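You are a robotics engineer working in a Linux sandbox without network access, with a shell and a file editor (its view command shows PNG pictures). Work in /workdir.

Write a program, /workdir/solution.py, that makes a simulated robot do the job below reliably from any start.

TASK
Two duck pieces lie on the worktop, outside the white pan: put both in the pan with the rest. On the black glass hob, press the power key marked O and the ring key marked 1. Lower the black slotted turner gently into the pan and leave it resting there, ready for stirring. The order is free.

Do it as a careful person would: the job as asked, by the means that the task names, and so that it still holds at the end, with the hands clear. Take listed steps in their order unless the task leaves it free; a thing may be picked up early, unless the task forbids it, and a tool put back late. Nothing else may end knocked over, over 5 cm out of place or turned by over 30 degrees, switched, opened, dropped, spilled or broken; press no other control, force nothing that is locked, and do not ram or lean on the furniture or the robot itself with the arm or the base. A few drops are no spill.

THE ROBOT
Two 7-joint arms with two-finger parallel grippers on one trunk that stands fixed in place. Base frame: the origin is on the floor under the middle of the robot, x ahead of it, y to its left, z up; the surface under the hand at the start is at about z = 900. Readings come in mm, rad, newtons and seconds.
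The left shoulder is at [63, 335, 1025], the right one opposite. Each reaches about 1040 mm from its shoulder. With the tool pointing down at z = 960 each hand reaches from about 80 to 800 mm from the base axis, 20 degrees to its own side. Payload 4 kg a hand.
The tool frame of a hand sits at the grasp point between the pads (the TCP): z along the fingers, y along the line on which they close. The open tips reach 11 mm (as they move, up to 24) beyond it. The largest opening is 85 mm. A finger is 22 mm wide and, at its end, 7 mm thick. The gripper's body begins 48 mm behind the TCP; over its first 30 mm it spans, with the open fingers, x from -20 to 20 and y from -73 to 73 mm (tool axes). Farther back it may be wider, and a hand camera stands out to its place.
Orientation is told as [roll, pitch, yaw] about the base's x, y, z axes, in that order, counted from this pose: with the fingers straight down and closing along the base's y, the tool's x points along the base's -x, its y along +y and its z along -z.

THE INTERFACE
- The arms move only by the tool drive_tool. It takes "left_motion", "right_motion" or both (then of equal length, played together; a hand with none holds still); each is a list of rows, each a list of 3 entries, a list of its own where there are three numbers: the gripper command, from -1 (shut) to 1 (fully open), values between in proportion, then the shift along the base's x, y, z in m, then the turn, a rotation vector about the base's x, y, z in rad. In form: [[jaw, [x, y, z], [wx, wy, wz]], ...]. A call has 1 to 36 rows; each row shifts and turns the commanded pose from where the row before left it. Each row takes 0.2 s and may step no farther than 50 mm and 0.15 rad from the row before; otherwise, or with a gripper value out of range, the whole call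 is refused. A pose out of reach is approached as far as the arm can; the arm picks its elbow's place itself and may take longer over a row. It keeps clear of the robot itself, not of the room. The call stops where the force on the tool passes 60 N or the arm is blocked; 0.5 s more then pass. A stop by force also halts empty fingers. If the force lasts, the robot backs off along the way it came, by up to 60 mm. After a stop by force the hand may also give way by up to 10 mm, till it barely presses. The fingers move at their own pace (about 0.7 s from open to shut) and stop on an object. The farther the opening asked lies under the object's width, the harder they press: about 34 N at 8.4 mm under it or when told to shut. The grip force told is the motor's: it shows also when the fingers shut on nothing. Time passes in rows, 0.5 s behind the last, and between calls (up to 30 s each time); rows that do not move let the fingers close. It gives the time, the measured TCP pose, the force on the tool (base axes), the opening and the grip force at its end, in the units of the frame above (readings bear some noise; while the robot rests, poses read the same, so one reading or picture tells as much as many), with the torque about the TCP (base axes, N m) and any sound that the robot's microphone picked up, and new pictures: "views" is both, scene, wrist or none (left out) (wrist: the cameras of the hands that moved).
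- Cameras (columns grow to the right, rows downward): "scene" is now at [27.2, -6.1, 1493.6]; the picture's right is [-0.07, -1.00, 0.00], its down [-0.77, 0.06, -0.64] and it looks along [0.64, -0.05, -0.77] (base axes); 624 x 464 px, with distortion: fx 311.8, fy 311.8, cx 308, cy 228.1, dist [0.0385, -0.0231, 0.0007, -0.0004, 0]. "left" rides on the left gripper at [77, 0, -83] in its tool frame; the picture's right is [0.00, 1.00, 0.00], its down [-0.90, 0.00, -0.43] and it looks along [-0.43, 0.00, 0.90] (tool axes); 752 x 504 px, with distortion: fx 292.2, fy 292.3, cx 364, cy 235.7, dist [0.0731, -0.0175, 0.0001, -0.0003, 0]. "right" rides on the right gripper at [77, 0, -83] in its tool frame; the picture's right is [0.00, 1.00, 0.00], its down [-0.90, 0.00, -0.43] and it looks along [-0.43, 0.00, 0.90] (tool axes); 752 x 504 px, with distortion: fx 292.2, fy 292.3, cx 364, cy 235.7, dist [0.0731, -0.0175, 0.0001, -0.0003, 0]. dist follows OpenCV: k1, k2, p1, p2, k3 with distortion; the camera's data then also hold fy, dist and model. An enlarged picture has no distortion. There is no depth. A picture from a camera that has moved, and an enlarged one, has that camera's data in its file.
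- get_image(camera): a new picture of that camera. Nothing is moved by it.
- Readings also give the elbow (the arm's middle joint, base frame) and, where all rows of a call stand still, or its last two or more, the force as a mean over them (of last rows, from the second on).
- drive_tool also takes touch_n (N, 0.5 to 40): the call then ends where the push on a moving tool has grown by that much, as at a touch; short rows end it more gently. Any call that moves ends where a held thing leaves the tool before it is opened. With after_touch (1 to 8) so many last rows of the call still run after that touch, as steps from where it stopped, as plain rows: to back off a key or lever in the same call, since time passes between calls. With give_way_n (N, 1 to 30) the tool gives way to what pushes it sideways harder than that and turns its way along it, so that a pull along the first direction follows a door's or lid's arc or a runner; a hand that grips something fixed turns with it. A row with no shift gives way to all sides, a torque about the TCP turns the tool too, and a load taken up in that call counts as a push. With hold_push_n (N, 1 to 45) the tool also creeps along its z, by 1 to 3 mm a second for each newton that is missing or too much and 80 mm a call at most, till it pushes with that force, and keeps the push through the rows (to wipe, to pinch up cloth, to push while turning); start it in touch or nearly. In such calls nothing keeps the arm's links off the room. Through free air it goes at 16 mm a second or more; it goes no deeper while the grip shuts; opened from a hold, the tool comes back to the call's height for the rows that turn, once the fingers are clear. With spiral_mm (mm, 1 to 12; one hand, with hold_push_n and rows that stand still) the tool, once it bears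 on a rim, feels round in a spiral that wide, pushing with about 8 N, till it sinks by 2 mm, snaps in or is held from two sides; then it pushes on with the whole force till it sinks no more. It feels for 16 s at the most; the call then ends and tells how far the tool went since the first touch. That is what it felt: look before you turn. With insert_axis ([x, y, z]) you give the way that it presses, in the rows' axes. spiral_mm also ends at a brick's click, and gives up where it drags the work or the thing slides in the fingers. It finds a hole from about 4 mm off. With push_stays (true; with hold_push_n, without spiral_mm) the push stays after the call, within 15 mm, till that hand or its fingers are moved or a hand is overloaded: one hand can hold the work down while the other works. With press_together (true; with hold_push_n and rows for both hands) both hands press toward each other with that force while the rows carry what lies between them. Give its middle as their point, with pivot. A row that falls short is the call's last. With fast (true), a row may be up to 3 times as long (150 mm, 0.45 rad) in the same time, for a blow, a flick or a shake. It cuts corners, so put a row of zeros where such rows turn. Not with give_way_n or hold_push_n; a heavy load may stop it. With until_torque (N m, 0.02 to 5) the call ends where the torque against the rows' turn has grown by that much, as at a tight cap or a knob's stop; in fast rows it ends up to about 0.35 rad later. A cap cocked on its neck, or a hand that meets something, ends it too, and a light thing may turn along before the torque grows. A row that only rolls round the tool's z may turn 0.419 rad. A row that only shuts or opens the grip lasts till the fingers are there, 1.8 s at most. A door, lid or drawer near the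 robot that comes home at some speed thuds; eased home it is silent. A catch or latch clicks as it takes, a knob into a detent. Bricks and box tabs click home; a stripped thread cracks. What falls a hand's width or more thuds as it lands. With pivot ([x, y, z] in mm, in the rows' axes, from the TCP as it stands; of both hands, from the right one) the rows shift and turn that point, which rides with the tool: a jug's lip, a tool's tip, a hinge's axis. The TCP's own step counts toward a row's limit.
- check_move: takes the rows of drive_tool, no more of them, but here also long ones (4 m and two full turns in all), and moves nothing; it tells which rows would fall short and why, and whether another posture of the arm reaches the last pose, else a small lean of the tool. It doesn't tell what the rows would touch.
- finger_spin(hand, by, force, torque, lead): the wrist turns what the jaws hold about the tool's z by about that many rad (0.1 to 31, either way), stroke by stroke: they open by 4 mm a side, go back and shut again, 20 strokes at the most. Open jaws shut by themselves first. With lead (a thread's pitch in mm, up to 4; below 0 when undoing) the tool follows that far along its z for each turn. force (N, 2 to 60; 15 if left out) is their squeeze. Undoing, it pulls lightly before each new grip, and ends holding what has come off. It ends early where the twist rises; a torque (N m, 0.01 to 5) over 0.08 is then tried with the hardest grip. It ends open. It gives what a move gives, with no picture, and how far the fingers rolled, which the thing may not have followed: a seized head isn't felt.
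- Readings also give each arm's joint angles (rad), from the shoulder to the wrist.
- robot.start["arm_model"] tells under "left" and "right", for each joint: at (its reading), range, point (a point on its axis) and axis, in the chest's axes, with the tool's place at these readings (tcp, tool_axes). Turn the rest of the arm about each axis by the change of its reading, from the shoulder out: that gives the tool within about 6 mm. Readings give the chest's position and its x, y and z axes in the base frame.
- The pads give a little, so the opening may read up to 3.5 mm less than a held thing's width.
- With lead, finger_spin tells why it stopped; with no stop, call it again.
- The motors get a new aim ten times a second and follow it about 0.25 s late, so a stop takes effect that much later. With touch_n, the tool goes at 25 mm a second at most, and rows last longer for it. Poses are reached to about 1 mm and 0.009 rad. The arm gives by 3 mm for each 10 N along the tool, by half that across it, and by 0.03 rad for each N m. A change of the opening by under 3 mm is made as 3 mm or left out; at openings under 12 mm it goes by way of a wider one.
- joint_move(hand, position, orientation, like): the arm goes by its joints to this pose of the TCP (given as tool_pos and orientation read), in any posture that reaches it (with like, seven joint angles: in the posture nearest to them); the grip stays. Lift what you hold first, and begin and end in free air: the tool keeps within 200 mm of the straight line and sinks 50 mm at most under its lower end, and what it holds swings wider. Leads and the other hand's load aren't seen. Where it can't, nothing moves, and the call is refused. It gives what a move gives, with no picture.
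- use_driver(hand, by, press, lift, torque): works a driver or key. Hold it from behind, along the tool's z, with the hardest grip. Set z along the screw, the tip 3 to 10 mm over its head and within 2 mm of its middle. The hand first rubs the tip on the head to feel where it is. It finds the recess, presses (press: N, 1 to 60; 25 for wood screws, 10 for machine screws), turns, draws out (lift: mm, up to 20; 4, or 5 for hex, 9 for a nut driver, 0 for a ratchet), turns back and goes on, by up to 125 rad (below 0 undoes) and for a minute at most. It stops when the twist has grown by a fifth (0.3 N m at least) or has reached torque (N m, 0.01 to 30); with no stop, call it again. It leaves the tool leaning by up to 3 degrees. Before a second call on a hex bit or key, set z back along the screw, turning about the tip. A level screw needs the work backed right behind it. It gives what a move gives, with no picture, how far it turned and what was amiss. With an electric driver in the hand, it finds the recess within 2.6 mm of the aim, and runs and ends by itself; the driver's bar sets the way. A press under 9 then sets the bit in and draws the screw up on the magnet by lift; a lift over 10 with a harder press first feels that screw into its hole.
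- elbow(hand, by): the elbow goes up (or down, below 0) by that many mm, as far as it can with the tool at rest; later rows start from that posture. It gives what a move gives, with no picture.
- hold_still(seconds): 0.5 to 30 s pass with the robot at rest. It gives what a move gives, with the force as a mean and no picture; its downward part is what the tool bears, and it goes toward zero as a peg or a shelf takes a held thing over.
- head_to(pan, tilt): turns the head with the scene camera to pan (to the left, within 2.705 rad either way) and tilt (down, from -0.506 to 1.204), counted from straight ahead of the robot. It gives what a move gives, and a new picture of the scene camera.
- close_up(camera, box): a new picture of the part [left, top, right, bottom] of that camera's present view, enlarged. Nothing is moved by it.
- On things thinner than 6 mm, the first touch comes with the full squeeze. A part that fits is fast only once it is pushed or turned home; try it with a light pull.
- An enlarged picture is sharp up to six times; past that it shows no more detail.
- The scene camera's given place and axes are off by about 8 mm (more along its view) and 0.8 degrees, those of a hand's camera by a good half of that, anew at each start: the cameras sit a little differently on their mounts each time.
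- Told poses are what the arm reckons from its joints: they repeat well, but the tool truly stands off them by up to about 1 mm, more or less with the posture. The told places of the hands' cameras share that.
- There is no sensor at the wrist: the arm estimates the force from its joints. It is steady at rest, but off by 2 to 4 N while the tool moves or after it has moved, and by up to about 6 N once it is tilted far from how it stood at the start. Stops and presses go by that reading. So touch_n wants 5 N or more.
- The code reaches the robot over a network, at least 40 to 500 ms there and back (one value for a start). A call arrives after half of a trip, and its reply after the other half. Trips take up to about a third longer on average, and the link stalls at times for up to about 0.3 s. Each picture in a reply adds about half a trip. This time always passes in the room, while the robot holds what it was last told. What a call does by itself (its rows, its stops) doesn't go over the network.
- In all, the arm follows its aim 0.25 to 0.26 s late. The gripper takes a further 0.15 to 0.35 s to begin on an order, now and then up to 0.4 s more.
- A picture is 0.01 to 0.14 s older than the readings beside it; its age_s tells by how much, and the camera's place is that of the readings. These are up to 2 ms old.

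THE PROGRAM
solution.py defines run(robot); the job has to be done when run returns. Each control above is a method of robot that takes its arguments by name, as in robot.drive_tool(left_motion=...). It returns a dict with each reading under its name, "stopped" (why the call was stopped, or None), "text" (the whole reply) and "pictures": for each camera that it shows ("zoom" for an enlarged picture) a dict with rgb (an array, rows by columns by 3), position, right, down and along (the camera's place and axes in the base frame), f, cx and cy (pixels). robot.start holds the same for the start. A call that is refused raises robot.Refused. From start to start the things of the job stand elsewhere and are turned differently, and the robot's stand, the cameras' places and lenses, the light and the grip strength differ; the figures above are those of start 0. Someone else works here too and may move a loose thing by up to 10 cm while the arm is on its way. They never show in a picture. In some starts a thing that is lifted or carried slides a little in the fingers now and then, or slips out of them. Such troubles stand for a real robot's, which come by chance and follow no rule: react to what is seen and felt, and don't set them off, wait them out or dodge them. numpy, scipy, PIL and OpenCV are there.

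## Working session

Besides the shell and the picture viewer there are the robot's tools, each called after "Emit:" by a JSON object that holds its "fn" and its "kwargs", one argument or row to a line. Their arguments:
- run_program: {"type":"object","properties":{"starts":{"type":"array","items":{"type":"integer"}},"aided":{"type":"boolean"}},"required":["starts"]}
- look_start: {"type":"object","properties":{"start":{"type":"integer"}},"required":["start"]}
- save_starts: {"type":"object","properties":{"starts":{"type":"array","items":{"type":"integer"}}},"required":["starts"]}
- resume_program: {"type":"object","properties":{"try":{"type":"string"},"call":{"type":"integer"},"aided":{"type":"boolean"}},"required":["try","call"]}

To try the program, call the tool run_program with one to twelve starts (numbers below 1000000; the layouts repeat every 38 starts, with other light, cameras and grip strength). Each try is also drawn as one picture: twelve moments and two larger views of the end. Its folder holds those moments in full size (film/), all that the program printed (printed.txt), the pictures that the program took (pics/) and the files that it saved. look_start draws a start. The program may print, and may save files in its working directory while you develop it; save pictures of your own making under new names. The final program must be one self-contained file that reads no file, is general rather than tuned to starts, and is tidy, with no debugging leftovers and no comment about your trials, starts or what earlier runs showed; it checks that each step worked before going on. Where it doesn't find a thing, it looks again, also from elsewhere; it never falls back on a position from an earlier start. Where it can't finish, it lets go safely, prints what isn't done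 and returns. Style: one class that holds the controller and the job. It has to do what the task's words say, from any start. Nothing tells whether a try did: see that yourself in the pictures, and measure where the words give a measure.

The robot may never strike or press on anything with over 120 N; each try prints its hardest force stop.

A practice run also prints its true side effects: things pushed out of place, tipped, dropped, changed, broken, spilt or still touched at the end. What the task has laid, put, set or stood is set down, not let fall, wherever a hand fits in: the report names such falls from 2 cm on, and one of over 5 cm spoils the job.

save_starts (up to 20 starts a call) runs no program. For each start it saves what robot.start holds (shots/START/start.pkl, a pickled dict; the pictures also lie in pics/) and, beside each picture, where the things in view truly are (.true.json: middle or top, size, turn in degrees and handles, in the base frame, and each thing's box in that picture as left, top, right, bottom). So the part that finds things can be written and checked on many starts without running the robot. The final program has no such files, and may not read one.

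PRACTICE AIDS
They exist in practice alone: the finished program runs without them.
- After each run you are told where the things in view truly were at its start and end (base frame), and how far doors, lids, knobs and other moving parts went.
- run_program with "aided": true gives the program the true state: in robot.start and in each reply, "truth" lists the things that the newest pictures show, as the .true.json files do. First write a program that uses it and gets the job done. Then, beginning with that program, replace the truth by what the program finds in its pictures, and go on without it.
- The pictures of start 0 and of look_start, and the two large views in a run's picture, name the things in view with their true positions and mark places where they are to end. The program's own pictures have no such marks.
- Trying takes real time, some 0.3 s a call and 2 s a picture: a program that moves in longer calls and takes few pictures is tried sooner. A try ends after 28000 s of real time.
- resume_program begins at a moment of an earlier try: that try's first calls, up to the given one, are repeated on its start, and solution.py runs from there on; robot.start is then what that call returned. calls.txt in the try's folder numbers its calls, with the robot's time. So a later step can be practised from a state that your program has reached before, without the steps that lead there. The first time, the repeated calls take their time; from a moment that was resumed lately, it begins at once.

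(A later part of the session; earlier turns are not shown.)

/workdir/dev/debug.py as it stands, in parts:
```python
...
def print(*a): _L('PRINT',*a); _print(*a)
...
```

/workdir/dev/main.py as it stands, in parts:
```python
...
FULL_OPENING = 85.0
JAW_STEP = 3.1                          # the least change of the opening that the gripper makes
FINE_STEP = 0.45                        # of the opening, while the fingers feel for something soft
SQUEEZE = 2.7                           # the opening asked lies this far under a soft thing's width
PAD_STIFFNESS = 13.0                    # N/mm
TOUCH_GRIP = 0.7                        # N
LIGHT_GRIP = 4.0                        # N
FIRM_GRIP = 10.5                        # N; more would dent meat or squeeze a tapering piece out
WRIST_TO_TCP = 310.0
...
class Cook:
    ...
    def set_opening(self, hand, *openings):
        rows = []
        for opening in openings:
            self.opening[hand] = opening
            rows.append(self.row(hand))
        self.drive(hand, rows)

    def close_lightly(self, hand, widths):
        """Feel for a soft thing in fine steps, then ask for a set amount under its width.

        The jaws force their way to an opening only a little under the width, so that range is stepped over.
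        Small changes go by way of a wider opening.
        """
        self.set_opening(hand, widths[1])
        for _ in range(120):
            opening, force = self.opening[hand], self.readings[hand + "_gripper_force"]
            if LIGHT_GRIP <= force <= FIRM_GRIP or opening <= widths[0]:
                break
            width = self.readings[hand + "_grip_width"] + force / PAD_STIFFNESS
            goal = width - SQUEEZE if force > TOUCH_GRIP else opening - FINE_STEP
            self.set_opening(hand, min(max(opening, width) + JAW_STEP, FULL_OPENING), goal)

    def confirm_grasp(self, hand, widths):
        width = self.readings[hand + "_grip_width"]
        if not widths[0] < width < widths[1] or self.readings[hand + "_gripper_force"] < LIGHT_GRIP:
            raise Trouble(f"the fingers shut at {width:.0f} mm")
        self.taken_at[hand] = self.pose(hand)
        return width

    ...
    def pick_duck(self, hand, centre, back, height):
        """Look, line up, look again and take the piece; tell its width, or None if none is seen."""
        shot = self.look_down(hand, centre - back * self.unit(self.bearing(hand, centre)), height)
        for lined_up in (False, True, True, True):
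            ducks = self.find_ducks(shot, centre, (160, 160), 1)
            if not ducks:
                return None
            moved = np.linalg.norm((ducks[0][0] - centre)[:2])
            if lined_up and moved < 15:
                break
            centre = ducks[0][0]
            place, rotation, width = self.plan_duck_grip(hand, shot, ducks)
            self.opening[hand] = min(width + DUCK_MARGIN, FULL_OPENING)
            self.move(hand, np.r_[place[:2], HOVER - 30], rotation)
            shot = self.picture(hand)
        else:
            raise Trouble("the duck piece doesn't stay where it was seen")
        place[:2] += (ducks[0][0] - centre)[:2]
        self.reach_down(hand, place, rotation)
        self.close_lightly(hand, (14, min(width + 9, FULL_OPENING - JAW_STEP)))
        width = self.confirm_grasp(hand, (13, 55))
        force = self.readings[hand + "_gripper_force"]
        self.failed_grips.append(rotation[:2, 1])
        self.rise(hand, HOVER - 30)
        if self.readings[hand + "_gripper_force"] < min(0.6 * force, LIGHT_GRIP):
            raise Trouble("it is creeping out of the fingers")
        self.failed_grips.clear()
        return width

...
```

Emit:
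{"fn": "run_program", "kwargs": {
  "starts": [115,119,66,80,77,86],
  "aided": true
}}

```text
start 115: the program ran to its end; ended at 1836 s after 949 calls; force stops 0; side effects: none; picture: runs/051_start115/film.png
truly, at the start (base frame, mm): duck piece middle [359.0, 72.0, 914.0], turned -92.0 degrees; shallow casserole pan middle [835.0, -158.0, 934.0], turned -90.0 degrees; duck piece middle [417.0, 100.0, 912.0], turned -91.0 degrees; hob power key middle [574.0, -40.0, 905.0], slid to -0.0 (shut 0.0, open 2.0); left zone key middle [574.0, -190.0, 905.0], slid to -0.0 (shut 0.0, open 2.0); slotted turner middle [691.0, 109.0, 916.0], turned -6.0 degrees; middle zone key middle [574.0, -245.0, 905.0], slid to -0.0 (shut 0.0, open 2.0); plus key middle [574.0, -125.0, 905.0], slid to -0.0 (shut 0.0, open 2.0); right zone key middle [574.0, -300.0, 905.0], slid to -0.0 (shut 0.0, open 2.0); minus key middle [574.0, -85.0, 905.0], slid to -0.0 (shut 0.0, open 2.0); duck piece middle [730.0, -184.0, 921.0], turned -90.0 degrees; duck piece middle [745.0, -238.0, 921.0], turned -90.0 degrees; duck piece middle [734.0, -94.0, 924.0], turned -90.0 degrees; duck piece middle [751.0, -155.0, 919.0], turned -90.0 degrees; duck piece middle [755.0, -201.0, 923.0], turned -90.0 degrees; spoon rest middle [693.0, -375.0, 915.0], turned -89.0 degrees
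truly, at the end (base frame, mm): duck piece middle [359.0, 72.0, 914.0], turned -92.0 degrees; shallow casserole pan middle [835.0, -158.0, 934.0], turned -90.0 degrees; duck piece middle [415.0, 107.0, 912.0], turned -100.0 degrees; hob power key middle [574.0, -40.0, 905.0], slid to -0.0 (shut 0.0, open 2.0); left zone key middle [574.0, -190.0, 905.0], slid to -0.0 (shut 0.0, open 2.0); slotted turner middle [691.0, 109.0, 916.0], turned -6.0 degrees; minus key middle [574.0, -85.0, 905.0], slid to -0.0 (shut 0.0, open 2.0); measuring jug middle [650.0, 665.0, 972.0], turned -102.0 degrees; plus key middle [574.0, -125.0, 905.0], slid to -0.0 (shut 0.0, open 2.0); steel mixing bowl middle [665.0, 350.0, 950.0], turned -90.0 degrees; top drawer unit drawer middle [590.0, 300.0, 777.0], slid to 0.0 (shut 0.0, open 635.0); whisk middle [700.0, 520.0, 927.0], turned 178.0 degrees; middle zone key middle [574.0, -245.0, 905.0], slid to -0.0 (shut 0.0, open 2.0); duck piece middle [771.0, -82.0, 920.0], turned -90.0 degrees; kettle switch middle [789.0, 680.0, 938.0], turned to 0.0 degrees (shut 0.0, open 14.0); duck piece middle [795.0, -46.0, 925.0], turned -90.0 degrees
truly, parts that move: hob power key slides from 0 (shut) to 2 (open) mm: -0 at the start, -0 to -0 on the way, -0 at the end; left zone key slides from 0 (shut) to 2 (open) mm: -0 at the start, -0 to -0 on the way, -0 at the end; middle zone key slides from 0 (shut) to 2 (open) mm: -0 at the start, -0 to -0 on the way, -0 at the end; plus key slides from 0 (shut) to 2 (open) mm: -0 at the start, -0 to -0 on the way, -0 at the end; right zone key slides from 0 (shut) to 2 (open) mm: -0 at the start, -0 to -0 on the way, -0 at the end; minus key slides from 0 (shut) to 2 (open) mm: -0 at the start, -0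 to -0 on the way, -0 at the end; kettle switch turns from 0 (shut) to 14 (open) degrees: 0 at the start, 0 to 0 on the way, 0 at the end; top pan drawer unit pan drawer slides from 0 (shut) to 635 (open) mm: 0 at the start, 0 to 0 on the way, 0 at the end
wedge done
wedge done
wedge done

start 119: the program ran to its end; ended at 1760 s after 934 calls; force stops 0; side effects: none; picture: runs/051_start119/film.png
truly, at the start (base frame, mm): duck piece middle [432.0, -17.0, 914.0], turned -6.0 degrees; shallow casserole pan middle [835.0, -158.0, 934.0], turned -90.0 degrees; duck piece middle [509.0, -271.0, 912.0], turned -95.0 degrees; hob power key middle [574.0, -40.0, 905.0], slid to -0.0 (shut 0.0, open 2.0); left zone key middle [574.0, -190.0, 905.0], slid to -0.0 (shut 0.0, open 2.0); slotted turner middle [703.0, 103.0, 916.0], turned 1.0 degrees; right zone key middle [574.0, -300.0, 905.0], slid to -0.0 (shut 0.0, open 2.0); middle zone key middle [574.0, -245.0, 905.0], slid to -0.0 (shut 0.0, open 2.0); minus key middle [574.0, -85.0, 905.0], slid to -0.0 (shut 0.0, open 2.0); plus key middle [574.0, -125.0, 905.0], slid to -0.0 (shut 0.0, open 2.0); spoon rest middle [693.0, -375.0, 915.0], turned -89.0 degrees
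truly, at the end (base frame, mm): duck piece middle [432.0, -17.0, 914.0], turned -6.0 degrees; shallow casserole pan middle [835.0, -158.0, 934.0], turned -90.0 degrees; duck piece middle [517.0, -269.0, 912.0], turned -80.0 degrees; hob power key middle [574.0, -40.0, 905.0], slid to -0.0 (shut 0.0, open 2.0); left zone key middle [574.0, -190.0, 905.0], slid to -0.0 (shut 0.0, open 2.0); slotted turner middle [703.0, 103.0, 916.0], turned 1.0 degrees; middle zone key middle [574.0, -245.0, 905.0], slid to -0.0 (shut 0.0, open 2.0); right zone key middle [574.0, -300.0, 905.0], slid to -0.0 (shut 0.0, open 2.0); plus key middle [574.0, -125.0, 905.0], slid to -0.0 (shut 0.0, open 2.0); minus key middle [574.0, -85.0, 905.0], slid to -0.0 (shut 0.0, open 2.0); spoon rest middle [693.0, -375.0, 915.0], turned -89.0 degrees; duck piece middle [755.0, -201.0, 923.0], turned -90.0 degrees; duck piece middle [769.0, -255.0, 924.0], turned -90.0 degrees; duck piece middle [770.0, -217.0, 920.0], turned -90.0 degrees; duck piece middle [751.0, -155.0, 919.0], turned -90.0 degrees; duck piece middle [775.0, -171.0, 918.0], turned -90.0 degrees
truly, parts that move: hob power key slides from 0 (shut) to 2 (open) mm: -0 at the start, -0 to -0 on the way, -0 at the end; left zone key slides from 0 (shut) to 2 (open) mm: -0 at the start, -0 to -0 on the way, -0 at the end; right zone key slides from 0 (shut) to 2 (open) mm: -0 at the start, -0 to -0 on the way, -0 at the end; middle zone key slides from 0 (shut) to 2 (open) mm: -0 at the start, -0 to -0 on the way, -0 at the end; minus key slides from 0 (shut) to 2 (open) mm: -0 at the start, -0 to -0 on the way, -0 at the end; plus key slides from 0 (shut) to 2 (open) mm: -0 at the start, -0 to -0 on the way, -0 at the end; kettle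 switch turns from 0 (shut) to 14 (open) degrees: 0 at the start, 0 to 0 on the way, 0 at the end; top pan drawer unit pan drawer slides from 0 (shut) to 635 (open) mm: 0 at the start, 0 to 0 on the way, 0 at the end
wedge done
wedge done
wedge done

start 66: the program ran to its end; ended at 1786 s after 1024 calls; force stops 0; side effects: none; picture: runs/051_start66/film.png
truly, at the start (base frame, mm): duck piece middle [367.0, 22.0, 914.0], turned -44.0 degrees; shallow casserole pan middle [785.0, -208.0, 934.0], turned -90.0 degrees; duck piece middle [268.0, -183.0, 912.0], turned -69.0 degrees; hob power key middle [524.0, -90.0, 905.0], slid to -0.0 (shut 0.0, open 2.0); left zone key middle [524.0, -240.0, 905.0], slid to -0.0 (shut 0.0, open 2.0); slotted turner middle [688.0, 123.0, 916.0], turned -2.0 degrees; minus key middle [524.0, -135.0, 905.0], slid to -0.0 (shut 0.0, open 2.0); plus key middle [524.0, -175.0, 905.0], slid to -0.0 (shut 0.0, open 2.0); middle zone key middle [524.0, -295.0, 905.0], slid to -0.0 (shut 0.0, open 2.0); right zone key middle [524.0, -350.0, 905.0], slid to -0.0 (shut 0.0, open 2.0); steel mixing bowl middle [615.0, 300.0, 950.0], turned -90.0 degrees
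truly, at the end (base frame, mm): duck piece middle [367.0, 22.0, 914.0], turned -44.0 degrees; shallow casserole pan middle [785.0, -208.0, 934.0], turned -90.0 degrees; duck piece middle [275.0, -182.0, 912.0], turned -103.0 degrees; hob power key middle [524.0, -90.0, 905.0], slid to -0.0 (shut 0.0, open 2.0); left zone key middle [524.0, -240.0, 905.0], slid to -0.0 (shut 0.0, open 2.0); slotted turner middle [688.0, 123.0, 916.0], turned -2.0 degrees; measuring jug middle [600.0, 615.0, 972.0], turned -102.0 degrees; plus key middle [524.0, -175.0, 905.0], slid to -0.0 (shut 0.0, open 2.0); minus key middle [524.0, -135.0, 905.0], slid to -0.0 (shut 0.0, open 2.0); middle zone key middle [524.0, -295.0, 905.0], slid to -0.0 (shut 0.0, open 2.0); right zone key middle [524.0, -350.0, 905.0], slid to -0.0 (shut 0.0, open 2.0); whisk middle [650.0, 470.0, 927.0], turned 178.0 degrees; kettle switch middle [739.0, 630.0, 938.0], turned to 0.0 degrees (shut 0.0, open 14.0); steel mixing bowl middle [615.0, 300.0, 950.0], turned -90.0 degrees; kettle lid middle [842.0, 589.0, 1115.0], turned to -0.0 degrees (shut 0.0, open 82.0); kettle middle [820.0, 571.0, 1014.0], turned -140.0 degrees
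truly, parts that move: hob power key slides from 0 (shut) to 2 (open) mm: -0 at the start, -0 to -0 on the way, -0 at the end; left zone key slides from 0 (shut) to 2 (open) mm: -0 at the start, -0 to -0 on the way, -0 at the end; minus key slides from 0 (shut) to 2 (open) mm: -0 at the start, -0 to -0 on the way, -0 at the end; plus key slides from 0 (shut) to 2 (open) mm: -0 at the start, -0 to -0 on the way, -0 at the end; middle zone key slides from 0 (shut) to 2 (open) mm: -0 at the start, -0 to -0 on the way, -0 at the end; right zone key slides from 0 (shut) to 2 (open) mm: -0 at the start, -0 to -0 on the way, -0 at the end; kettle switch turns from 0 (shut) to 14 (open) degrees: 0 at the start, 0 to 0 on the way, 0 at the end; kettle lid turns from 0 (shut) to 82 (open) degrees: -0 at the start, -0 to -0 on the way, -0 at the end
wedge done
wedge done
wedge done

start 80: the program ran to its end; ended at 1787 s after 972 calls; force stops 0; side effects: none; picture: runs/051_start80/film.png
truly, at the start (base frame, mm): duck piece middle [274.0, 45.0, 914.0], turned -11.0 degrees; shallow casserole pan middle [785.0, -158.0, 934.0], turned -90.0 degrees; duck piece middle [373.0, -157.0, 912.0], turned 119.0 degrees; hob power key middle [524.0, -40.0, 905.0], slid to -0.0 (shut 0.0, open 2.0); left zone key middle [524.0, -190.0, 905.0], slid to -0.0 (shut 0.0, open 2.0); slotted turner middle [660.0, 140.0, 916.0], turned -178.0 degrees; minus key middle [524.0, -85.0, 905.0], slid to -0.0 (shut 0.0, open 2.0); plus key middle [524.0, -125.0, 905.0], slid to -0.0 (shut 0.0, open 2.0); middle zone key middle [524.0, -245.0, 905.0], slid to -0.0 (shut 0.0, open 2.0); right zone key middle [524.0, -300.0, 905.0], slid to -0.0 (shut 0.0, open 2.0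); duck piece middle [684.0, -94.0, 924.0], turned -90.0 degrees; duck piece middle [714.0, -55.0, 924.0], turned -90.0 degrees; steel mixing bowl middle [615.0, 350.0, 950.0], turned -90.0 degrees; duck piece middle [706.0, -91.0, 920.0], turned -90.0 degrees; duck piece middle [721.0, -82.0, 920.0], turned -90.0 degrees
truly, at the end (base frame, mm): duck piece middle [274.0, 45.0, 914.0], turned -11.0 degrees; shallow casserole pan middle [785.0, -158.0, 934.0], turned -90.0 degrees; duck piece middle [375.0, -151.0, 912.0], turned 101.0 degrees; hob power key middle [524.0, -40.0, 905.0], slid to -0.0 (shut 0.0, open 2.0); left zone key middle [524.0, -190.0, 905.0], slid to -0.0 (shut 0.0, open 2.0); slotted turner middle [660.0, 140.0, 916.0], turned -178.0 degrees; plus key middle [524.0, -125.0, 905.0], slid to -0.0 (shut 0.0, open 2.0); minus key middle [524.0, -85.0, 905.0], slid to -0.0 (shut 0.0, open 2.0); middle zone key middle [524.0, -245.0, 905.0], slid to -0.0 (shut 0.0, open 2.0); right zone key middle [524.0, -300.0, 905.0], slid to -0.0 (shut 0.0, open 2.0); measuring jug middle [600.0, 665.0, 972.0], turned -102.0 degrees; duck piece middle [684.0, -94.0, 924.0], turned -90.0 degrees; whisk middle [650.0, 520.0, 927.0], turned 178.0 degrees; steel mixing bowl middle [615.0, 350.0, 950.0], turned -90.0 degrees; duck piece middle [701.0, -155.0, 919.0], turned -90.0 degrees; duck piece middle [705.0, -201.0, 923.0], turned -90.0 degrees
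truly, parts that move: hob power key slides from 0 (shut) to 2 (open) mm: -0 at the start, -0 to -0 on the way, -0 at the end; left zone key slides from 0 (shut) to 2 (open) mm: -0 at the start, -0 to -0 on the way, -0 at the end; minus key slides from 0 (shut) to 2 (open) mm: -0 at the start, -0 to -0 on the way, -0 at the end; plus key slides from 0 (shut) to 2 (open) mm: -0 at the start, -0 to -0 on the way, -0 at the end; middle zone key slides from 0 (shut) to 2 (open) mm: -0 at the start, -0 to -0 on the way, -0 at the end; right zone key slides from 0 (shut) to 2 (open) mm: -0 at the start, -0 to -0 on the way, -0 at the end; kettle switch turns from 0 (shut) to 14 (open) degrees: 0 at the start, 0 to 0 on the way, 0 at the end; kettle lid turns from 0 (shut) to 82 (open) degrees: -0 at the start, -0 to -0 on the way, -0 at the end
wedge done
wedge done
wedge done

start 77: the program ran to its end; ended at 1849 s after 1083 calls; force stops 0; side effects: none; picture: runs/051_start77/film.png
truly, at the start (base frame, mm): duck piece middle [359.0, 72.0, 914.0], turned -92.0 degrees; shallow casserole pan middle [835.0, -158.0, 934.0], turned -90.0 degrees; duck piece middle [417.0, 100.0, 912.0], turned -91.0 degrees; hob power key middle [574.0, -40.0, 905.0], slid to -0.0 (shut 0.0, open 2.0); left zone key middle [574.0, -190.0, 905.0], slid to -0.0 (shut 0.0, open 2.0); slotted turner middle [691.0, 109.0, 916.0], turned -6.0 degrees; middle zone key middle [574.0, -245.0, 905.0], slid to -0.0 (shut 0.0, open 2.0); right zone key middle [574.0, -300.0, 905.0], slid to -0.0 (shut 0.0, open 2.0); plus key middle [574.0, -125.0, 905.0], slid to -0.0 (shut 0.0, open 2.0); spoon rest middle [693.0, -375.0, 915.0], turned -89.0 degrees; duck piece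 middle [755.0, -201.0, 923.0], turned -90.0 degrees; duck piece middle [751.0, -155.0, 919.0], turned -90.0 degrees; duck piece middle [734.0, -94.0, 924.0], turned -90.0 degrees; duck piece middle [769.0, -255.0, 924.0], turned -90.0 degrees
truly, at the end (base frame, mm): duck piece middle [359.0, 72.0, 914.0], turned -92.0 degrees; shallow casserole pan middle [835.0, -158.0, 934.0], turned -90.0 degrees; duck piece middle [433.0, 105.0, 912.0], turned -64.0 degrees; hob power key middle [574.0, -40.0, 905.0], slid to -0.0 (shut 0.0, open 2.0); left zone key middle [574.0, -190.0, 905.0], slid to -0.0 (shut 0.0, open 2.0); slotted turner middle [691.0, 109.0, 916.0], turned -6.0 degrees; minus key middle [574.0, -85.0, 905.0], slid to -0.0 (shut 0.0, open 2.0); measuring jug middle [650.0, 665.0, 972.0], turned -102.0 degrees; plus key middle [574.0, -125.0, 905.0], slid to -0.0 (shut 0.0, open 2.0); steel mixing bowl middle [665.0, 350.0, 950.0], turned -90.0 degrees; top drawer unit drawer middle [590.0, 300.0, 777.0], slid to 0.0 (shut 0.0, open 635.0); whisk middle [700.0, 520.0, 927.0], turned 178.0 degrees; duck piece middle [756.0, -91.0, 920.0], turned -90.0 degrees; middle zone key middle [574.0, -245.0, 905.0], slid to -0.0 (shut 0.0, open 2.0); duck piece middle [771.0, -82.0, 920.0], turned -90.0 degrees; duck piece middle [795.0, -46.0, 925.0], turned -90.0 degrees
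truly, parts that move: hob power key slides from 0 (shut) to 2 (open) mm: -0 at the start, -0 to -0 on the way, -0 at the end; left zone key slides from 0 (shut) to 2 (open) mm: -0 at the start, -0 to -0 on the way, -0 at the end; middle zone key slides from 0 (shut) to 2 (open) mm: -0 at the start, -0 to -0 on the way, -0 at the end; right zone key slides from 0 (shut) to 2 (open) mm: -0 at the start, -0 to -0 on the way, -0 at the end; plus key slides from 0 (shut) to 2 (open) mm: -0 at the start, -0 to -0 on the way, -0 at the end; kettle switch turns from 0 (shut) to 14 (open) degrees: 0 at the start, 0 to 0 on the way, 0 at the end; top pan drawer unit pan drawer slides from 0 (shut) to 635 (open) mm: 0 at the start, 0 to 0 on the way, 0 at the end; minus key slides from 0 (shut) to 2 (open) mm: -0 at the start, -0 to -0 on the way, -0 at the end
wedge done
wedge done
wedge done

start 86: the program ran to its end; ended at 1811 s after 992 calls; force stops 0; side effects: none; picture: runs/051_start86/film.png
truly, at the start (base frame, mm): duck piece middle [472.0, 304.0, 914.0], turned -122.0 degrees; shallow casserole pan middle [836.0, -108.0, 934.0], turned -90.0 degrees; duck piece middle [391.0, -273.0, 912.0], turned 118.0 degrees; hob power key middle [574.0, 10.0, 905.0], slid to -0.0 (shut 0.0, open 2.0); left zone key middle [574.0, -140.0, 905.0], slid to -0.0 (shut 0.0, open 2.0); slotted turner middle [804.0, 157.0, 916.0], turned -175.0 degrees; middle zone key middle [574.0, -195.0, 905.0], slid to -0.0 (shut 0.0, open 2.0); right zone key middle [574.0, -250.0, 905.0], slid to -0.0 (shut 0.0, open 2.0); plus key middle [574.0, -75.0, 905.0], slid to -0.0 (shut 0.0, open 2.0); minus key middle [574.0, -35.0, 905.0], slid to -0.0 (shut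 0.0, open 2.0); duck piece middle [730.0, -133.0, 921.0], turned -90.0 degrees; duck piece middle [745.0, -188.0, 921.0], turned -90.0 degrees; spoon rest middle [693.0, -325.0, 915.0], turned -89.0 degrees; duck piece middle [751.0, -104.0, 919.0], turned -90.0 degrees; duck piece middle [734.0, -43.0, 924.0], turned -90.0 degrees; duck piece middle [755.0, -151.0, 923.0], turned -90.0 degrees
truly, at the end (base frame, mm): duck piece middle [472.0, 304.0, 914.0], turned -122.0 degrees; shallow casserole pan middle [836.0, -108.0, 934.0], turned -90.0 degrees; duck piece middle [405.0, -274.0, 912.0], turned 103.0 degrees; hob power key middle [574.0, 10.0, 905.0], slid to -0.0 (shut 0.0, open 2.0); left zone key middle [574.0, -140.0, 905.0], slid to -0.0 (shut 0.0, open 2.0); slotted turner middle [804.0, 157.0, 916.0], turned -175.0 degrees; right zone key middle [574.0, -250.0, 905.0], slid to -0.0 (shut 0.0, open 2.0); middle zone key middle [574.0, -195.0, 905.0], slid to -0.0 (shut 0.0, open 2.0); plus key middle [574.0, -75.0, 905.0], slid to -0.0 (shut 0.0, open 2.0); measuring jug middle [650.0, 715.0, 972.0], turned -102.0 degrees; minus key middle [574.0, -35.0, 905.0], slid to -0.0 (shut 0.0, open 2.0); spoon rest middle [693.0, -325.0, 915.0], turned -89.0 degrees; top pan drawer unit pan drawer middle [589.0, -350.0, 776.0], slid to 0.0 (shut 0.0, open 635.0); steel mixing bowl middle [665.0, 400.0, 950.0], turned -90.0 degrees; whisk middle [700.0, 570.0, 927.0], turned 178.0 degrees; duck piece middle [769.0, -205.0, 924.0], turned -90.0 degrees
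truly, parts that move: hob power key slides from 0 (shut) to 2 (open) mm: -0 at the start, -0 to -0 on the way, -0 at the end; left zone key slides from 0 (shut) to 2 (open) mm: -0 at the start, -0 to -0 on the way, -0 at the end; middle zone key slides from 0 (shut) to 2 (open) mm: -0 at the start, -0 to -0 on the way, -0 at the end; right zone key slides from 0 (shut) to 2 (open) mm: -0 at the start, -0 to -0 on the way, -0 at the end; plus key slides from 0 (shut) to 2 (open) mm: -0 at the start, -0 to -0 on the way, -0 at the end; minus key slides from 0 (shut) to 2 (open) mm: -0 at the start, -0 to -0 on the way, -0 at the end; kettle switch turns from 0 (shut) to 14 (open) degrees: 0 at the start, 0 to 0 on the way, 0 at the end; top pan drawer unit pan drawer slides from 0 (shut) to 635 (open) mm: 0 at the start, 0 to 0 on the way, 0 at the end
wedge done
wedge done
wedge done
```

```bash
cd /workdir; cp dev/main.py solution.py; cat > dev/t45.py <<'E'
import glob,sys,collections,numpy as np
run=sys.argv[1]
D=collections.defaultdict(list)
for f in sorted(glob.glob(f'runs/{run}_start*/trials.txt')):
    s=f.split('start')[1].split('/')[0]
    for l in open(f):
        if '|' not in l: print(s,l.strip()); continue
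        a,b=l.split('|'); a=a.split(); T=[tuple(map(float,x.split('/'))) for x in a[3:]]; r=list(map(float,b.split()))
        mx=max(t[2] for t in T); reopen=any(t[1]>t[0]+4.2 for t in T)
        D[a[2]].append((mx,r[1],r[3],r[5],r[0]-r[4],reopen))
        if mx>15 or reopen: print(s,a[1],a[2],*a[3:][-6:],'|',b.strip())
for v,R in D.items():
    R=np.array(R)
    print(v,len(R),'max',np.percentile(R[:,0],[10,50,90,100]).round(1),'held',np.percentile(R[:,1],[10,50,90]).round(1),'end',np.percentile(R[:,3],[0,2,10,50,90]).round(1),'shrink',np.percentile(R[:,4],[50,90,97,100]).round(1),'weak<3',(R[:,3]<3).sum(),'lost<1',(R[:,3]<1).sum(),'flagged',(R[:,2]<np.minimum(.6*R[:,1],4)).sum())
E
python3 dev/t45.py 051
```

```text
115 8 P 31.47/31.2/0.0/1.6 31.02/31.2/0.7/1.8 28.15/28.0/28.3/1.6 28.15/29.2/1.2/2.1 26.19/28.4/6.4/2.1 26.19/28.4/5.1/1.4 | 28.4 5.1 28.4 5.8 28.4 5.3
119 10 R 26.98/29.1/9.9/1.7 26.98/29.1/9.7/1.4 26.95/29.4/9.5/1.9 26.95/29.4/9.2/1.4 27.21/29.4/7.3/1.7 27.21/29.4/7.5/1.4 | 29.4 7.5 29.4 7.7 29.4 7.4
66 10 R 28.21/30.0/16.0/1.4 28.21/30.4/9.7/1.2 28.25/30.4/8.8/2.4 28.25/30.4/9.2/1.2 28.21/30.4/8.8/1.2 28.21/30.4/8.4/1.2 | 30.4 8.4 30.4 8.7 30.4 8.6
66 13 R 28.62/30.4/16.6/1.4 28.62/30.8/9.5/1.2 28.63/30.4/15.6/1.4 28.63/30.8/9.5/1.2 28.63/30.8/8.0/1.2 28.63/30.8/7.1/1.2 | 30.8 7.1 30.8 7.6 30.8 8.4
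77 8 P 32.13/31.9/0.1/1.5 31.68/31.9/0.0/1.5 31.23/31.7/0.1/1.5 30.78/30.0/23.8/1.4 27.82/30.5/8.3/1.4 27.82/30.5/8.0/1.1 | 30.5 8.0 30.5 8.4 30.5 7.9
Q 103 max [ 6.4  8.2 10.4 12.3] held [ 6.2  8.  10.2] end [ 4.7  5.3  5.7  7.8 10.3] shrink [0.  0.  0.3 0.8] weak<3 0 lost<1 0 flagged 0
R 99 max [ 7.7  9.6 11.9 16.6] held [6.6 7.7 8.3] end [3.5 5.  6.3 7.6 8.3] shrink [0.  0.  0.4 0.5] weak<3 0 lost<1 0 flagged 0
P 90 max [ 5.6  6.7  8.9 28.3] held [5.3 6.4 8.5] end [4.4 5.  5.3 6.4 8. ] shrink [0.  0.  0.  0.8] weak<3 0 lost<1 0 flagged 0
```

```bash
cd /workdir; python3 - <<'E'
s=open('dev/main.py').read()
old=s[s.index('        self.set_opening(hand, widths[1])\n'):s.index('    def confirm_grasp')]
new='''        self.set_opening(hand, widths[1])
        squeezed = False
        for _ in range(160):
            opening, force = self.opening[hand], self.readings[hand + "_gripper_force"]
            if opening <= widths[0] or (squeezed and LIGHT_GRIP <= force <= FIRM_GRIP):
                break
            width = self.readings[hand + "_grip_width"] + min(force, FIRM_GRIP) / PAD_STIFFNESS
            squeezed = force >= TOUCH_GRIP
            goals = [width - SQUEEZE] * 4 if squeezed else [opening - FINE_STEP]
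            self.set_opening(hand, min(max(opening, width) + JAW_STEP, FULL_OPENING), *goals)

'''
s=s.replace(old,new)
s=s.replace("SQUEEZE = 2.7 ","SQUEEZE = 3.5 ")
s=s.replace("FIRM_GRIP = 10.5                        # N; more would dent meat or squeeze a tapering piece out","FIRM_GRIP = 13.5                        # N; the most that a piece of meat is held with")
open('dev/main.py','w').write(s)
E
sed -n 17,32p dev/main.py; cat dev/exp_grip.py | tail -45; ls runs/036_start68; head -30 runs/036_start68/trials.txt
```

```text
# The robot.
SIDE = {"left": 1, "right": -1}
FULL_OPENING = 85.0
JAW_STEP = 3.1                          # the least change of the opening that the gripper makes
FINE_STEP = 0.45                        # of the opening, while the fingers feel for something soft
SQUEEZE = 3.5                           # the opening asked lies this far under a soft thing's width
PAD_STIFFNESS = 13.0                    # N/mm
TOUCH_GRIP = 0.7                        # N
LIGHT_GRIP = 4.0                        # N
FIRM_GRIP = 13.5                        # N; the most that a piece of meat is held with
WRIST_TO_TCP = 310.0
WRIST_RANGE = (275.0, 714.0)            # usable distances from the shoulder to the wrist
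TIP_REACH = 23.5                        # of the nearly shut fingertips beyond the TCP
CAMERA_AHEAD = np.diag([1.0, -1.0, -1.0])   # fingers down, hand camera on the side of +x


def run(robot):
    c=Cook(robot); out=[]
    T={}
    _n=c.note
    def note(r):
        for t in r.get('truth',[]):
            if t['name']=='duck piece' and t['size'] in ([36,30,29],[31,39,25]): T[t['size'][0]]=t
        return _n(r)
    c.note=note; note(robot.start)
    c.park('left'); h='right'
    for k,rel,under in ((31,10,99),(36,58,4)):
        t=T[k]; ctr=np.array(t['centre'])
        b=c.bearing(h,ctr)
        head=(t['yaw']+rel-90)*DEG
        head=b+((head-b+np.pi/2)%np.pi-np.pi/2)
        tilt=30*DEG if ctr[1]>200 else 0
        R=c.attitude(head,tilt); c.opening[h]=50
        p=np.r_[ctr[:2],902+11*np.sin(tilt)]-TIP_REACH*R[:,2]; p[:2]+=7*R[:2,2]
        c.rise(h,1000)
        c.move(h,np.r_[p[:2],1000],R)
        c.move(h,p,step=12)
        for o in np.arange(40,9,-3.1):
            c.set_opening(h,o); r=c.readings
            out.append(f'{k} ask {o:.1f} w {r[h+"_grip_width"]} f {r[h+"_gripper_force"]} t {r["time"]} {T[k]}')
            if r[h+"_grip_width"]-o>1 and under<10: break
        if under>10:
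            c.set_opening(h,0); r=c.readings; out.append(f'{k} shut w {r[h+"_grip_width"]} f {r[h+"_gripper_force"]}')
        c.drive(h,[c.row(h,6*UP)]*2+[c.row(h)]*30); r=c.readings
        out.append(f'{k} lifted w {r[h+"_grip_width"]} f {r[h+"_gripper_force"]} {T[k]} {r["text"][-300:] if "heard" in r["text"] else ""}')
        c.drive(h,[c.row(h,-6*UP)]*2)
        c.set_opening(h,50)
        for o in np.arange(37,9,-3.1):
            c.set_opening(h,o); r=c.readings
            out.append(f'{k} again {o:.1f} w {r[h+"_grip_width"]} f {r[h+"_gripper_force"]}')
            if r[h+"_grip_width"]-o>1: break
        c.set_opening(h,50)
        c.rise(h,1000)
    open('log.txt','w').write('\n'.join(out))
calls.txt
film
film.png
pics
printed.txt
solution.py
trials.txt
0 0 2.5 108 0 TROUBLE it_slipped_out_of_th | [(925, np.float64(30.4), 30.4, 0.1), (925, np.float64(29.0), 30.1, 1.2), (924, np.float64(28.3), 29.5, 2.5)] | [(1010, np.float64(28.3), 28.8, 0.1), (1010, 46.8, 46.8, 0.1)] [375.0, -296.0, 914.0]
1 1 5.5 3 92 TROUBLE the_right_hand_didn' | [(924, np.float64(22.7), 23.6, 1.1), (925, np.float64(22.0), 24.8, 0.0), (926, np.float64(20.6), 22.0, 5.5)] | [(1009, np.float64(20.6), 21.2, 3.3), (1001, np.float64(20.6), 21.2, 3.8), (1002, np.float64(20.6), 21.2, 3.4), (1002, np.float64(20.6), 21.2, 3.9), (996, np.float64(20.6), 21.2, 3.5), (994, np.float64(20.6), 21.2, 4.0), (990, np.float64(20.6), 21.2, 3.9), (987, np.float64(20.6), 21.2, 3.2), (983, np.float64(20.6), 21.2, 3.7), (979, np.float64(20.6), 21.2, 3.1), (974, np.float64(20.6), 21.2, 3.9), (974, 39.2, 38.9, 0.1)] [406.0, -408.0, 914.0]
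2 2 8.8 139 98 ok | [(924, np.float64(18.5), 20.3, 4.1), (924, np.float64(17.8), 20.3, 6.5), (924, np.float64(17.1), 20.0, 8.8)] | [(1010, np.float64(17.1), 20.0, 9.3), (1000, np.float64(17.1), 20.0, 9.1), (1002, np.float64(17.1), 20.0, 8.6), (964, np.float64(17.1), 20.0, 9.5), (962, np.float64(17.1), 20.0, 9.2), (924, np.float64(17.1), 20.0, 9.5), (924, 34.0, 34.4, 0.0)] [326.0, -354.0, 914.0]
3 0 2.8 122 100 TROUBLE the_right_hand_didn' | [(924, np.float64(21.9), 22.3, 0.2), (925, np.float64(20.5), 21.2, 1.6), (924, np.float64(19.8), 20.9, 2.8)] | [(1010, np.float64(19.8), 20.9, 2.8), (1002, np.float64(19.8), 20.9, 2.9), (1004, np.float64(19.8), 20.9, 3.0), (1005, np.float64(19.8), 20.9, 3.0), (1005, np.float64(19.8), 20.9, 3.2), (1002, np.float64(19.8), 20.9, 3.1), (999, np.float64(19.8), 20.9, 2.9), (996, np.float64(19.8), 20.9, 3.1), (993, np.float64(19.8), 20.9, 3.3), (989, np.float64(19.8), 20.9, 2.7), (986, np.float64(19.8), 20.9, 2.9), (981, np.float64(19.8), 20.9, 3.0), (981, 38.9, 38.9, 0.2)] [405.0, -399.0, 904.0]
4 1 4.8 122 151 ok | [(924, np.float64(30.5), 32.0, 3.0), (924, np.float64(29.8), 31.7, 3.9), (924, np.float64(29.1), 31.1, 4.8)] | [(1010, np.float64(29.1), 31.1, 6.7), (1001, np.float64(29.1), 31.1, 6.7), (1002, np.float64(29.1), 31.1, 6.9), (965, np.float64(29.1), 31.1, 7.0), (960, np.float64(29.1), 31.1, 7.0), (925, np.float64(29.1), 31.1, 6.4), (926, 45.1, 45.5, 0.2)] [326.0, -342.0, 904.0]
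5 2 8.6 127 151 TROUBLE the_right_hand_didn' | [(924, np.float64(29.9), 31.7, 5.9), (924, np.float64(29.2), 31.7, 5.7), (924, np.float64(28.5), 31.1, 8.6)] | [(1010, np.float64(28.5), 31.1, 8.8), (1002, np.float64(28.5), 31.1, 8.7), (1004, np.float64(28.5), 31.1, 8.0), (1005, np.float64(28.5), 31.1, 8.3), (1004, np.float64(28.5), 31.1, 8.5), (1001, np.float64(28.5), 31.1, 7.9), (998, np.float64(28.5), 31.1, 8.2), (994, np.float64(28.5), 31.1, 8.7), (992, np.float64(28.5), 31.1, 8.5), (988, np.float64(28.5), 31.1, 8.6), (985, np.float64(28.5), 31.1, 8.4), (980, np.float64(28.5), 31.1, 8.9), (980, 49.1, 49.7, 0.1)] [441.0, -368.0, 904.0]
6 0 3.7 127 151 ok | [(924, np.float64(30.9), 31.7, 0.4), (925, np.float64(29.5), 31.7, 6.4), (925, np.float64(30.2), 32.0, 3.7)] | [(1011, np.float64(30.2), 32.0, 3.8), (1000, np.float64(30.2), 32.0, 3.6), (964, np.float64(30.2), 32.0, 3.8), (960, np.float64(30.2), 32.0, 3.9), (925, np.float64(30.2), 32.0, 3.7), (925, 46.0, 46.4, 0.1)] [327.0, -343.0, 904.0]
7 1 5.9 127 151 ok | [(925, np.float64(31.5), 32.4, 1.0), (925, np.float64(30.8), 31.7, 0.1), (925, np.float64(29.4), 31.7, 5.9)] | [(1010, np.float64(29.4), 31.1, 5.6), (1002, np.float64(29.4), 31.1, 5.8), (1003, np.float64(29.4), 31.1, 5.4), (964, np.float64(29.4), 31.1, 5.9), (961, np.float64(29.4), 31.1, 4.7), (926, np.float64(29.4), 31.1, 4.6), (926, 45.1, 45.5, 0.1)] [322.0, -348.0, 904.0]
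8 2 7.4 120 151 ok | [(925, np.float64(30.0), 31.7, 2.1), (925, np.float64(29.3), 31.7, 6.3), (925, np.float64(28.6), 31.7, 7.4)] | [(1010, np.float64(28.6), 31.7, 7.0), (1002, np.float64(28.6), 31.7, 7.3), (1004, np.float64(28.6), 31.7, 6.7), (963, np.float64(28.6), 31.7, 7.4), (961, np.float64(28.6), 31.7, 7.3), (926, np.float64(28.6), 31.1, 6.0), (926, 45.1, 45.2, 0.1)] [324.0, -345.0, 904.0]
9 0 2.6 124 151 TROUBLE the_right_hand_didn' | [(924, np.float64(33.2), 33.1, 0.0), (924, np.float64(31.8), 32.4, 0.3), (924, np.float64(30.4), 31.7, 2.6)] | [(1010, np.float64(30.4), 31.7, 3.0), (1001, np.float64(30.4), 31.7, 3.3), (1004, np.float64(30.4), 31.7, 2.4), (1005, np.float64(30.4), 31.7, 2.8), (1003, np.float64(30.4), 31.7, 2.7), (1000, np.float64(30.4), 31.7, 2.9), (997, np.float64(30.4), 31.7, 2.9), (994, np.float64(30.4), 31.7, 3.0), (991, np.float64(30.4), 31.7, 3.0), (988, np.float64(30.4), 31.7, 3.5), (984, np.float64(30.4), 31.7, 3.4), (979, np.float64(30.4), 31.7, 3.0), (980, 49.7, 50.4, 0.0)] [437.0, -376.0, 904.0]
10 1 5.3 132 151 TROUBLE the_right_hand_didn' | [(924, np.float64(31.2), 32.4, 2.9), (924, np.float64(30.5), 32.0, 3.9), (924, np.float64(29.8), 32.0, 5.3)] | [(1011, np.float64(29.8), 32.0, 7.4), (1000, np.float64(29.8), 32.0, 7.3), (1002, np.float64(29.8), 32.0, 7.2), (1002, np.float64(29.8), 32.0, 7.0), (1000, np.float64(29.8), 32.0, 7.4), (996, np.float64(29.8), 32.0, 7.1), (993, np.float64(29.8), 32.0, 7.0), (990, np.float64(29.8), 32.0, 7.4), (986, np.float64(29.8), 32.0, 7.6), (983, np.float64(29.8), 32.0, 7.8), (979, np.float64(29.8), 32.0, 7.6), (979, 50.0, 50.4, 0.0)] [437.0, -368.0, 904.0]
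11 2 7.9 124 151 TROUBLE it_is_creeping_out_o | [(925, np.float64(33.3), 33.1, 0.0), (925, np.float64(31.9), 32.4, 0.1), (925, np.float64(30.5), 31.7, 7.9)] | [(1010, np.float64(30.5), 31.7, 3.5), (952, np.float64(30.5), 31.7, 3.1), (925, np.float64(30.5), 32.0, 3.6), (924, 50.0, 50.4, 0.1)] [437.0, -367.0, 904.0]
12 0 2.4 125 151 TROUBLE the_right_hand_didn' | [(924, np.float64(33.6), 33.1, 0.1), (924, np.float64(32.2), 32.8, 0.6), (924, np.float64(30.8), 32.0, 2.4)] | [(1011, np.float64(30.8), 32.0, 3.0), (1000, np.float64(30.8), 31.7, 1.8), (1003, np.float64(30.8), 31.7, 1.8), (1005, np.float64(30.8), 31.7, 1.8), (1004, np.float64(30.8), 31.7, 1.3), (1000, np.float64(30.8), 31.7, 1.3), (997, np.float64(30.8), 31.7, 1.0), (994, np.float64(30.8), 31.7, 1.3), (991, np.float64(30.8), 31.7, 1.6), (987, np.float64(30.8), 31.7, 1.7), (984, np.float64(30.8), 31.7, 1.7), (980, np.float64(30.8), 31.7, 1.6), (980, 49.7, 50.4, 0.0)] [454.0, -374.0, 904.0]
13 1 5.3 126 151 TROUBLE the_right_hand_didn' | [(924, np.float64(31.6), 32.4, 1.2), (924, np.float64(30.9), 32.4, 2.7), (924, np.float64(30.2), 32.0, 5.3)] | [(1010, np.float64(30.2), 32.0, 5.3), (1001, np.float64(30.2), 32.0, 6.0), (1002, np.float64(30.2), 32.0, 5.5), (1003, np.float64(30.2), 31.7, 5.9), (1000, np.float64(30.2), 31.7, 6.1), (997, np.float64(30.2), 31.7, 5.6), (994, np.float64(30.2), 31.7, 5.8), (990, np.float64(30.2), 31.7, 5.7), (987, np.float64(30.2), 31.7, 5.1), (982, np.float64(30.2), 31.7, 5.2), (978, np.float64(30.2), 31.7, 5.9), (978, 49.7, 50.0, 0.1)] [449.0, -373.0, 904.0]
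14 2 8.5 124 151 ok | [(924, np.float64(30.9), 40.9, 0.1), (924, np.float64(29.5), 31.7, 6.9), (924, np.float64(28.8), 31.1, 8.5)] | [(1010, np.float64(28.8), 31.1, 7.9), (1002, np.float64(28.8), 31.1, 8.7), (965, np.float64(28.8), 31.1, 8.1), (961, np.float64(28.8), 31.1, 8.5), (925, np.float64(28.8), 31.1, 7.9), (926, 45.1, 45.5, 0.0)] [324.0, -353.0, 904.0]
15 0 3.9 128 151 TROUBLE the_right_hand_didn' | [(925, np.float64(31.1), 30.8, 20.8), (925, np.float64(31.8), 32.8, 0.7), (925, np.float64(30.4), 32.4, 3.9)] | [(1010, np.float64(30.4), 32.4, 3.4), (1002, np.float64(30.4), 32.4, 3.8), (1004, np.float64(30.4), 32.4, 3.7), (1004, np.float64(30.4), 32.4, 3.7), (1004, np.float64(30.4), 32.4, 3.8), (1002, np.float64(30.4), 32.4, 3.6), (999, np.float64(30.4), 32.4, 3.5), (995, np.float64(30.4), 32.4, 4.1), (992, np.float64(30.4), 32.4, 3.6), (989, np.float64(30.4), 32.4, 3.6), (985, np.float64(30.4), 32.4, 3.0), (981, np.float64(30.4), 32.4, 3.7), (981, 50.4, 50.8, 0.1)] [445.0, -376.0, 904.0]
16 1 5.9 123 151 ok | [(925, np.float64(29.3), 31.7, 6.3), (925, np.float64(30.0), 32.0, 3.8), (925, np.float64(29.3), 31.7, 5.9)] | [(1010, np.float64(29.3), 31.7, 5.9), (1001, np.float64(29.3), 31.7, 5.9), (965, np.float64(29.3), 31.7, 6.4), (960, np.float64(29.3), 31.7, 6.0), (925, np.float64(29.3), 31.7, 6.3), (925, 45.7, 46.1, 0.1)] [328.0, -344.0, 904.0]
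17 2 8.0 127 151 TROUBLE the_right_hand_didn' | [(924, np.float64(30.8), 32.0, 2.9), (924, np.float64(30.1), 34.7, 0.0), (924, np.float64(28.7), 31.1, 8.0)] | [(1011, np.float64(28.7), 31.1, 7.7), (1001, np.float64(28.7), 31.1, 7.8), (1003, np.float64(28.7), 31.1, 7.9), (1005, np.float64(28.7), 31.1, 7.9), (1004, np.float64(28.7), 31.1, 7.9), (1000, np.float64(28.7), 31.1, 7.7), (997, np.float64(28.7), 31.1, 7.3), (994, np.float64(28.7), 31.1, 7.5), (991, np.float64(28.7), 31.1, 7.5), (988, np.float64(28.7), 31.1, 7.7), (984, np.float64(28.7), 31.1, 7.0), (980, np.float64(28.7), 31.1, 7.4), (980, 49.1, 49.7, 0.1)] [436.0, -378.0, 904.0]
18 0 3.5 120 151 TROUBLE the_right_hand_didn' | [(925, np.float64(30.5), 32.0, 1.4), (925, np.float64(29.8), 31.7, 5.6), (925, np.float64(30.5), 32.0, 3.5)] | [(1010, np.float64(30.5), 32.0, 3.8), (1001, np.float64(30.5), 31.7, 2.5), (1002, np.float64(30.5), 31.7, 1.8), (1003, np.float64(30.5), 31.7, 1.9), (1000, np.float64(30.5), 31.7, 2.5), (996, np.float64(30.5), 31.7, 2.5), (994, np.float64(30.5), 31.7, 2.4), (990, np.float64(30.5), 31.1, 2.1), (987, np.float64(30.5), 31.1, 2.0), (984, np.float64(30.5), 31.1, 2.3), (980, np.float64(30.5), 31.1, 1.7), (975, np.float64(30.5), 31.1, 1.6), (975, 49.1, 48.8, 0.1)] [443.0, -370.0, 904.0]
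19 1 6.0 123 151 ok | [(924, np.float64(31.5), 32.4, 1.3), (924, np.float64(30.8), 32.0, 2.4), (924, np.float64(30.1), 31.7, 6.0)] | [(1010, np.float64(30.1), 32.0, 4.4), (1002, np.float64(30.1), 32.0, 3.7), (1002, np.float64(30.1), 32.0, 3.9), (964, np.float64(30.1), 31.7, 3.4), (960, np.float64(30.1), 31.7, 3.4), (925, np.float64(30.1), 31.7, 3.5), (925, 45.7, 46.1, 0.0)] [323.0, -349.0, 904.0]
20 2 7.5 127 151 TROUBLE the_right_hand_didn' | [(924, np.float64(30.4), 31.7, 4.4), (924, np.float64(29.7), 31.7, 6.1), (924, np.float64(29.0), 31.7, 7.5)] | [(1010, np.float64(29.0), 31.7, 7.9), (1002, np.float64(29.0), 31.7, 7.5), (1004, np.float64(29.0), 31.7, 7.3), (1005, np.float64(29.0), 31.7, 8.0), (1005, np.float64(29.0), 31.7, 7.5), (1002, np.float64(29.0), 31.7, 8.0), (998, np.float64(29.0), 31.7, 7.3), (995, np.float64(29.0), 31.7, 7.3), (992, np.float64(29.0), 31.7, 7.8), (989, np.float64(29.0), 31.7, 7.8), (986, np.float64(29.0), 31.7, 7.5), (981, np.float64(29.0), 31.7, 7.7), (981, 49.7, 50.0, 0.0)] [435.0, -366.0, 904.0]
21 0 2.2 125 151 TROUBLE the_right_hand_didn' | [(924, np.float64(33.9), 34.4, 0.0), (924, np.float64(32.5), 32.4, 0.3), (924, np.float64(31.1), 34.7, 2.2)] | [(1010, np.float64(31.1), 32.0, 2.0), (1000, np.float64(31.1), 32.0, 2.0), (1003, np.float64(31.1), 32.0, 2.0), (1004, np.float64(31.1), 32.0, 1.6), (1003, np.float64(31.1), 32.0, 1.9), (1000, np.float64(31.1), 32.0, 2.3), (997, np.float64(31.1), 32.0, 2.0), (994, np.float64(31.1), 32.0, 2.0), (991, np.float64(31.1), 32.0, 1.5), (987, np.float64(31.1), 32.0, 2.4), (984, np.float64(31.1), 32.0, 2.0), (980, np.float64(31.1), 32.0, 2.1), (980, 50.0, 50.0, 0.1)] [430.0, -360.0, 904.0]
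22 1 5.0 125 151 ok | [(925, np.float64(29.2), 31.1, 6.4), (925, np.float64(29.9), 31.7, 3.8), (925, np.float64(29.2), 31.7, 5.0)] | [(1010, np.float64(29.2), 31.7, 4.6), (1001, np.float64(29.2), 31.1, 4.9), (964, np.float64(29.2), 31.1, 4.2), (961, np.float64(29.2), 31.1, 4.4), (926, np.float64(29.2), 31.1, 4.5), (926, 45.1, 45.5, 0.2)] [321.0, -349.0, 904.0]
23 2 8.9 126 151 ok | [(924, np.float64(29.8), 32.0, 4.7), (924, np.float64(29.1), 31.7, 6.6), (924, np.float64(28.4), 31.7, 8.9)] | [(1010, np.float64(28.4), 31.7, 8.5), (1001, np.float64(28.4), 31.7, 8.5), (1004, np.float64(28.4), 31.7, 9.0), (964, np.float64(28.4), 31.7, 9.1), (960, np.float64(28.4), 31.7, 9.0), (925, np.float64(28.4), 31.7, 8.6), (925, 45.7, 45.5, 0.0)] [324.0, -351.0, 904.0]
```

```bash
cd /workdir; python3 - <<'E'
s=open('dev/main.py').read()
s=s.replace('< min(0.6 * force, LIGHT_GRIP):','< 0.6 * force:')
open('dev/main.py','w').write(s)
E
cp dev/main.py dev/main_v8.py; cp dev/main.py solution.py; diff dev/main_v7.py solution.py; awk 'length>120' solution.py; python3 -c "import ast;ast.parse(open('solution.py').read())"
```

```text
22c22,25
< FINE_STEP = 0.7                         # of the opening, once the fingers touch something soft
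---
> FINE_STEP = 0.45                        # of the opening, while the fingers feel for something soft
> SQUEEZE = 3.5                           # the opening asked lies this far under a soft thing's width
> PAD_STIFFNESS = 13.0                    # N/mm
> TOUCH_GRIP = 0.7                        # N
24c27
< FIRM_GRIP = 6.5                         # N; more would dent meat or squeeze a tapering piece out
---
> FIRM_GRIP = 13.5                        # N; the most that a piece of meat is held with
249c252,256
<         """Shut the fingers till they just press, easing off if they overdo it; small changes go by a wider opening."""
---
>         """Feel for a soft thing in fine steps, then ask for a set amount under its width.
> 
>         The jaws force their way to an opening only a little under the width, so that range is stepped over.
>         Small changes go by way of a wider opening.
>         """
251c258,259
<         for _ in range(40):
---
>         squeezed = False
>         for _ in range(160):
253c261
<             if LIGHT_GRIP <= force <= FIRM_GRIP or opening <= widths[0]:
---
>             if opening <= widths[0] or (squeezed and LIGHT_GRIP <= force <= FIRM_GRIP):
255,256c263,266
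<             goal = opening + FINE_STEP * (1 if force > FIRM_GRIP else -1 if force > 0.7 else -2)
<             self.set_opening(hand, min(max(opening, goal) + JAW_STEP, FULL_OPENING), goal)
---
>             width = self.readings[hand + "_grip_width"] + min(force, FIRM_GRIP) / PAD_STIFFNESS
>             squeezed = force >= TOUCH_GRIP
>             goals = [width - SQUEEZE] * 4 if squeezed else [opening - FINE_STEP]
>             self.set_opening(hand, min(max(opening, width) + JAW_STEP, FULL_OPENING), *goals)
646c656
<         if self.readings[hand + "_gripper_force"] < min(0.6 * force, LIGHT_GRIP):
---
>         if self.readings[hand + "_gripper_force"] < 0.6 * force:
```

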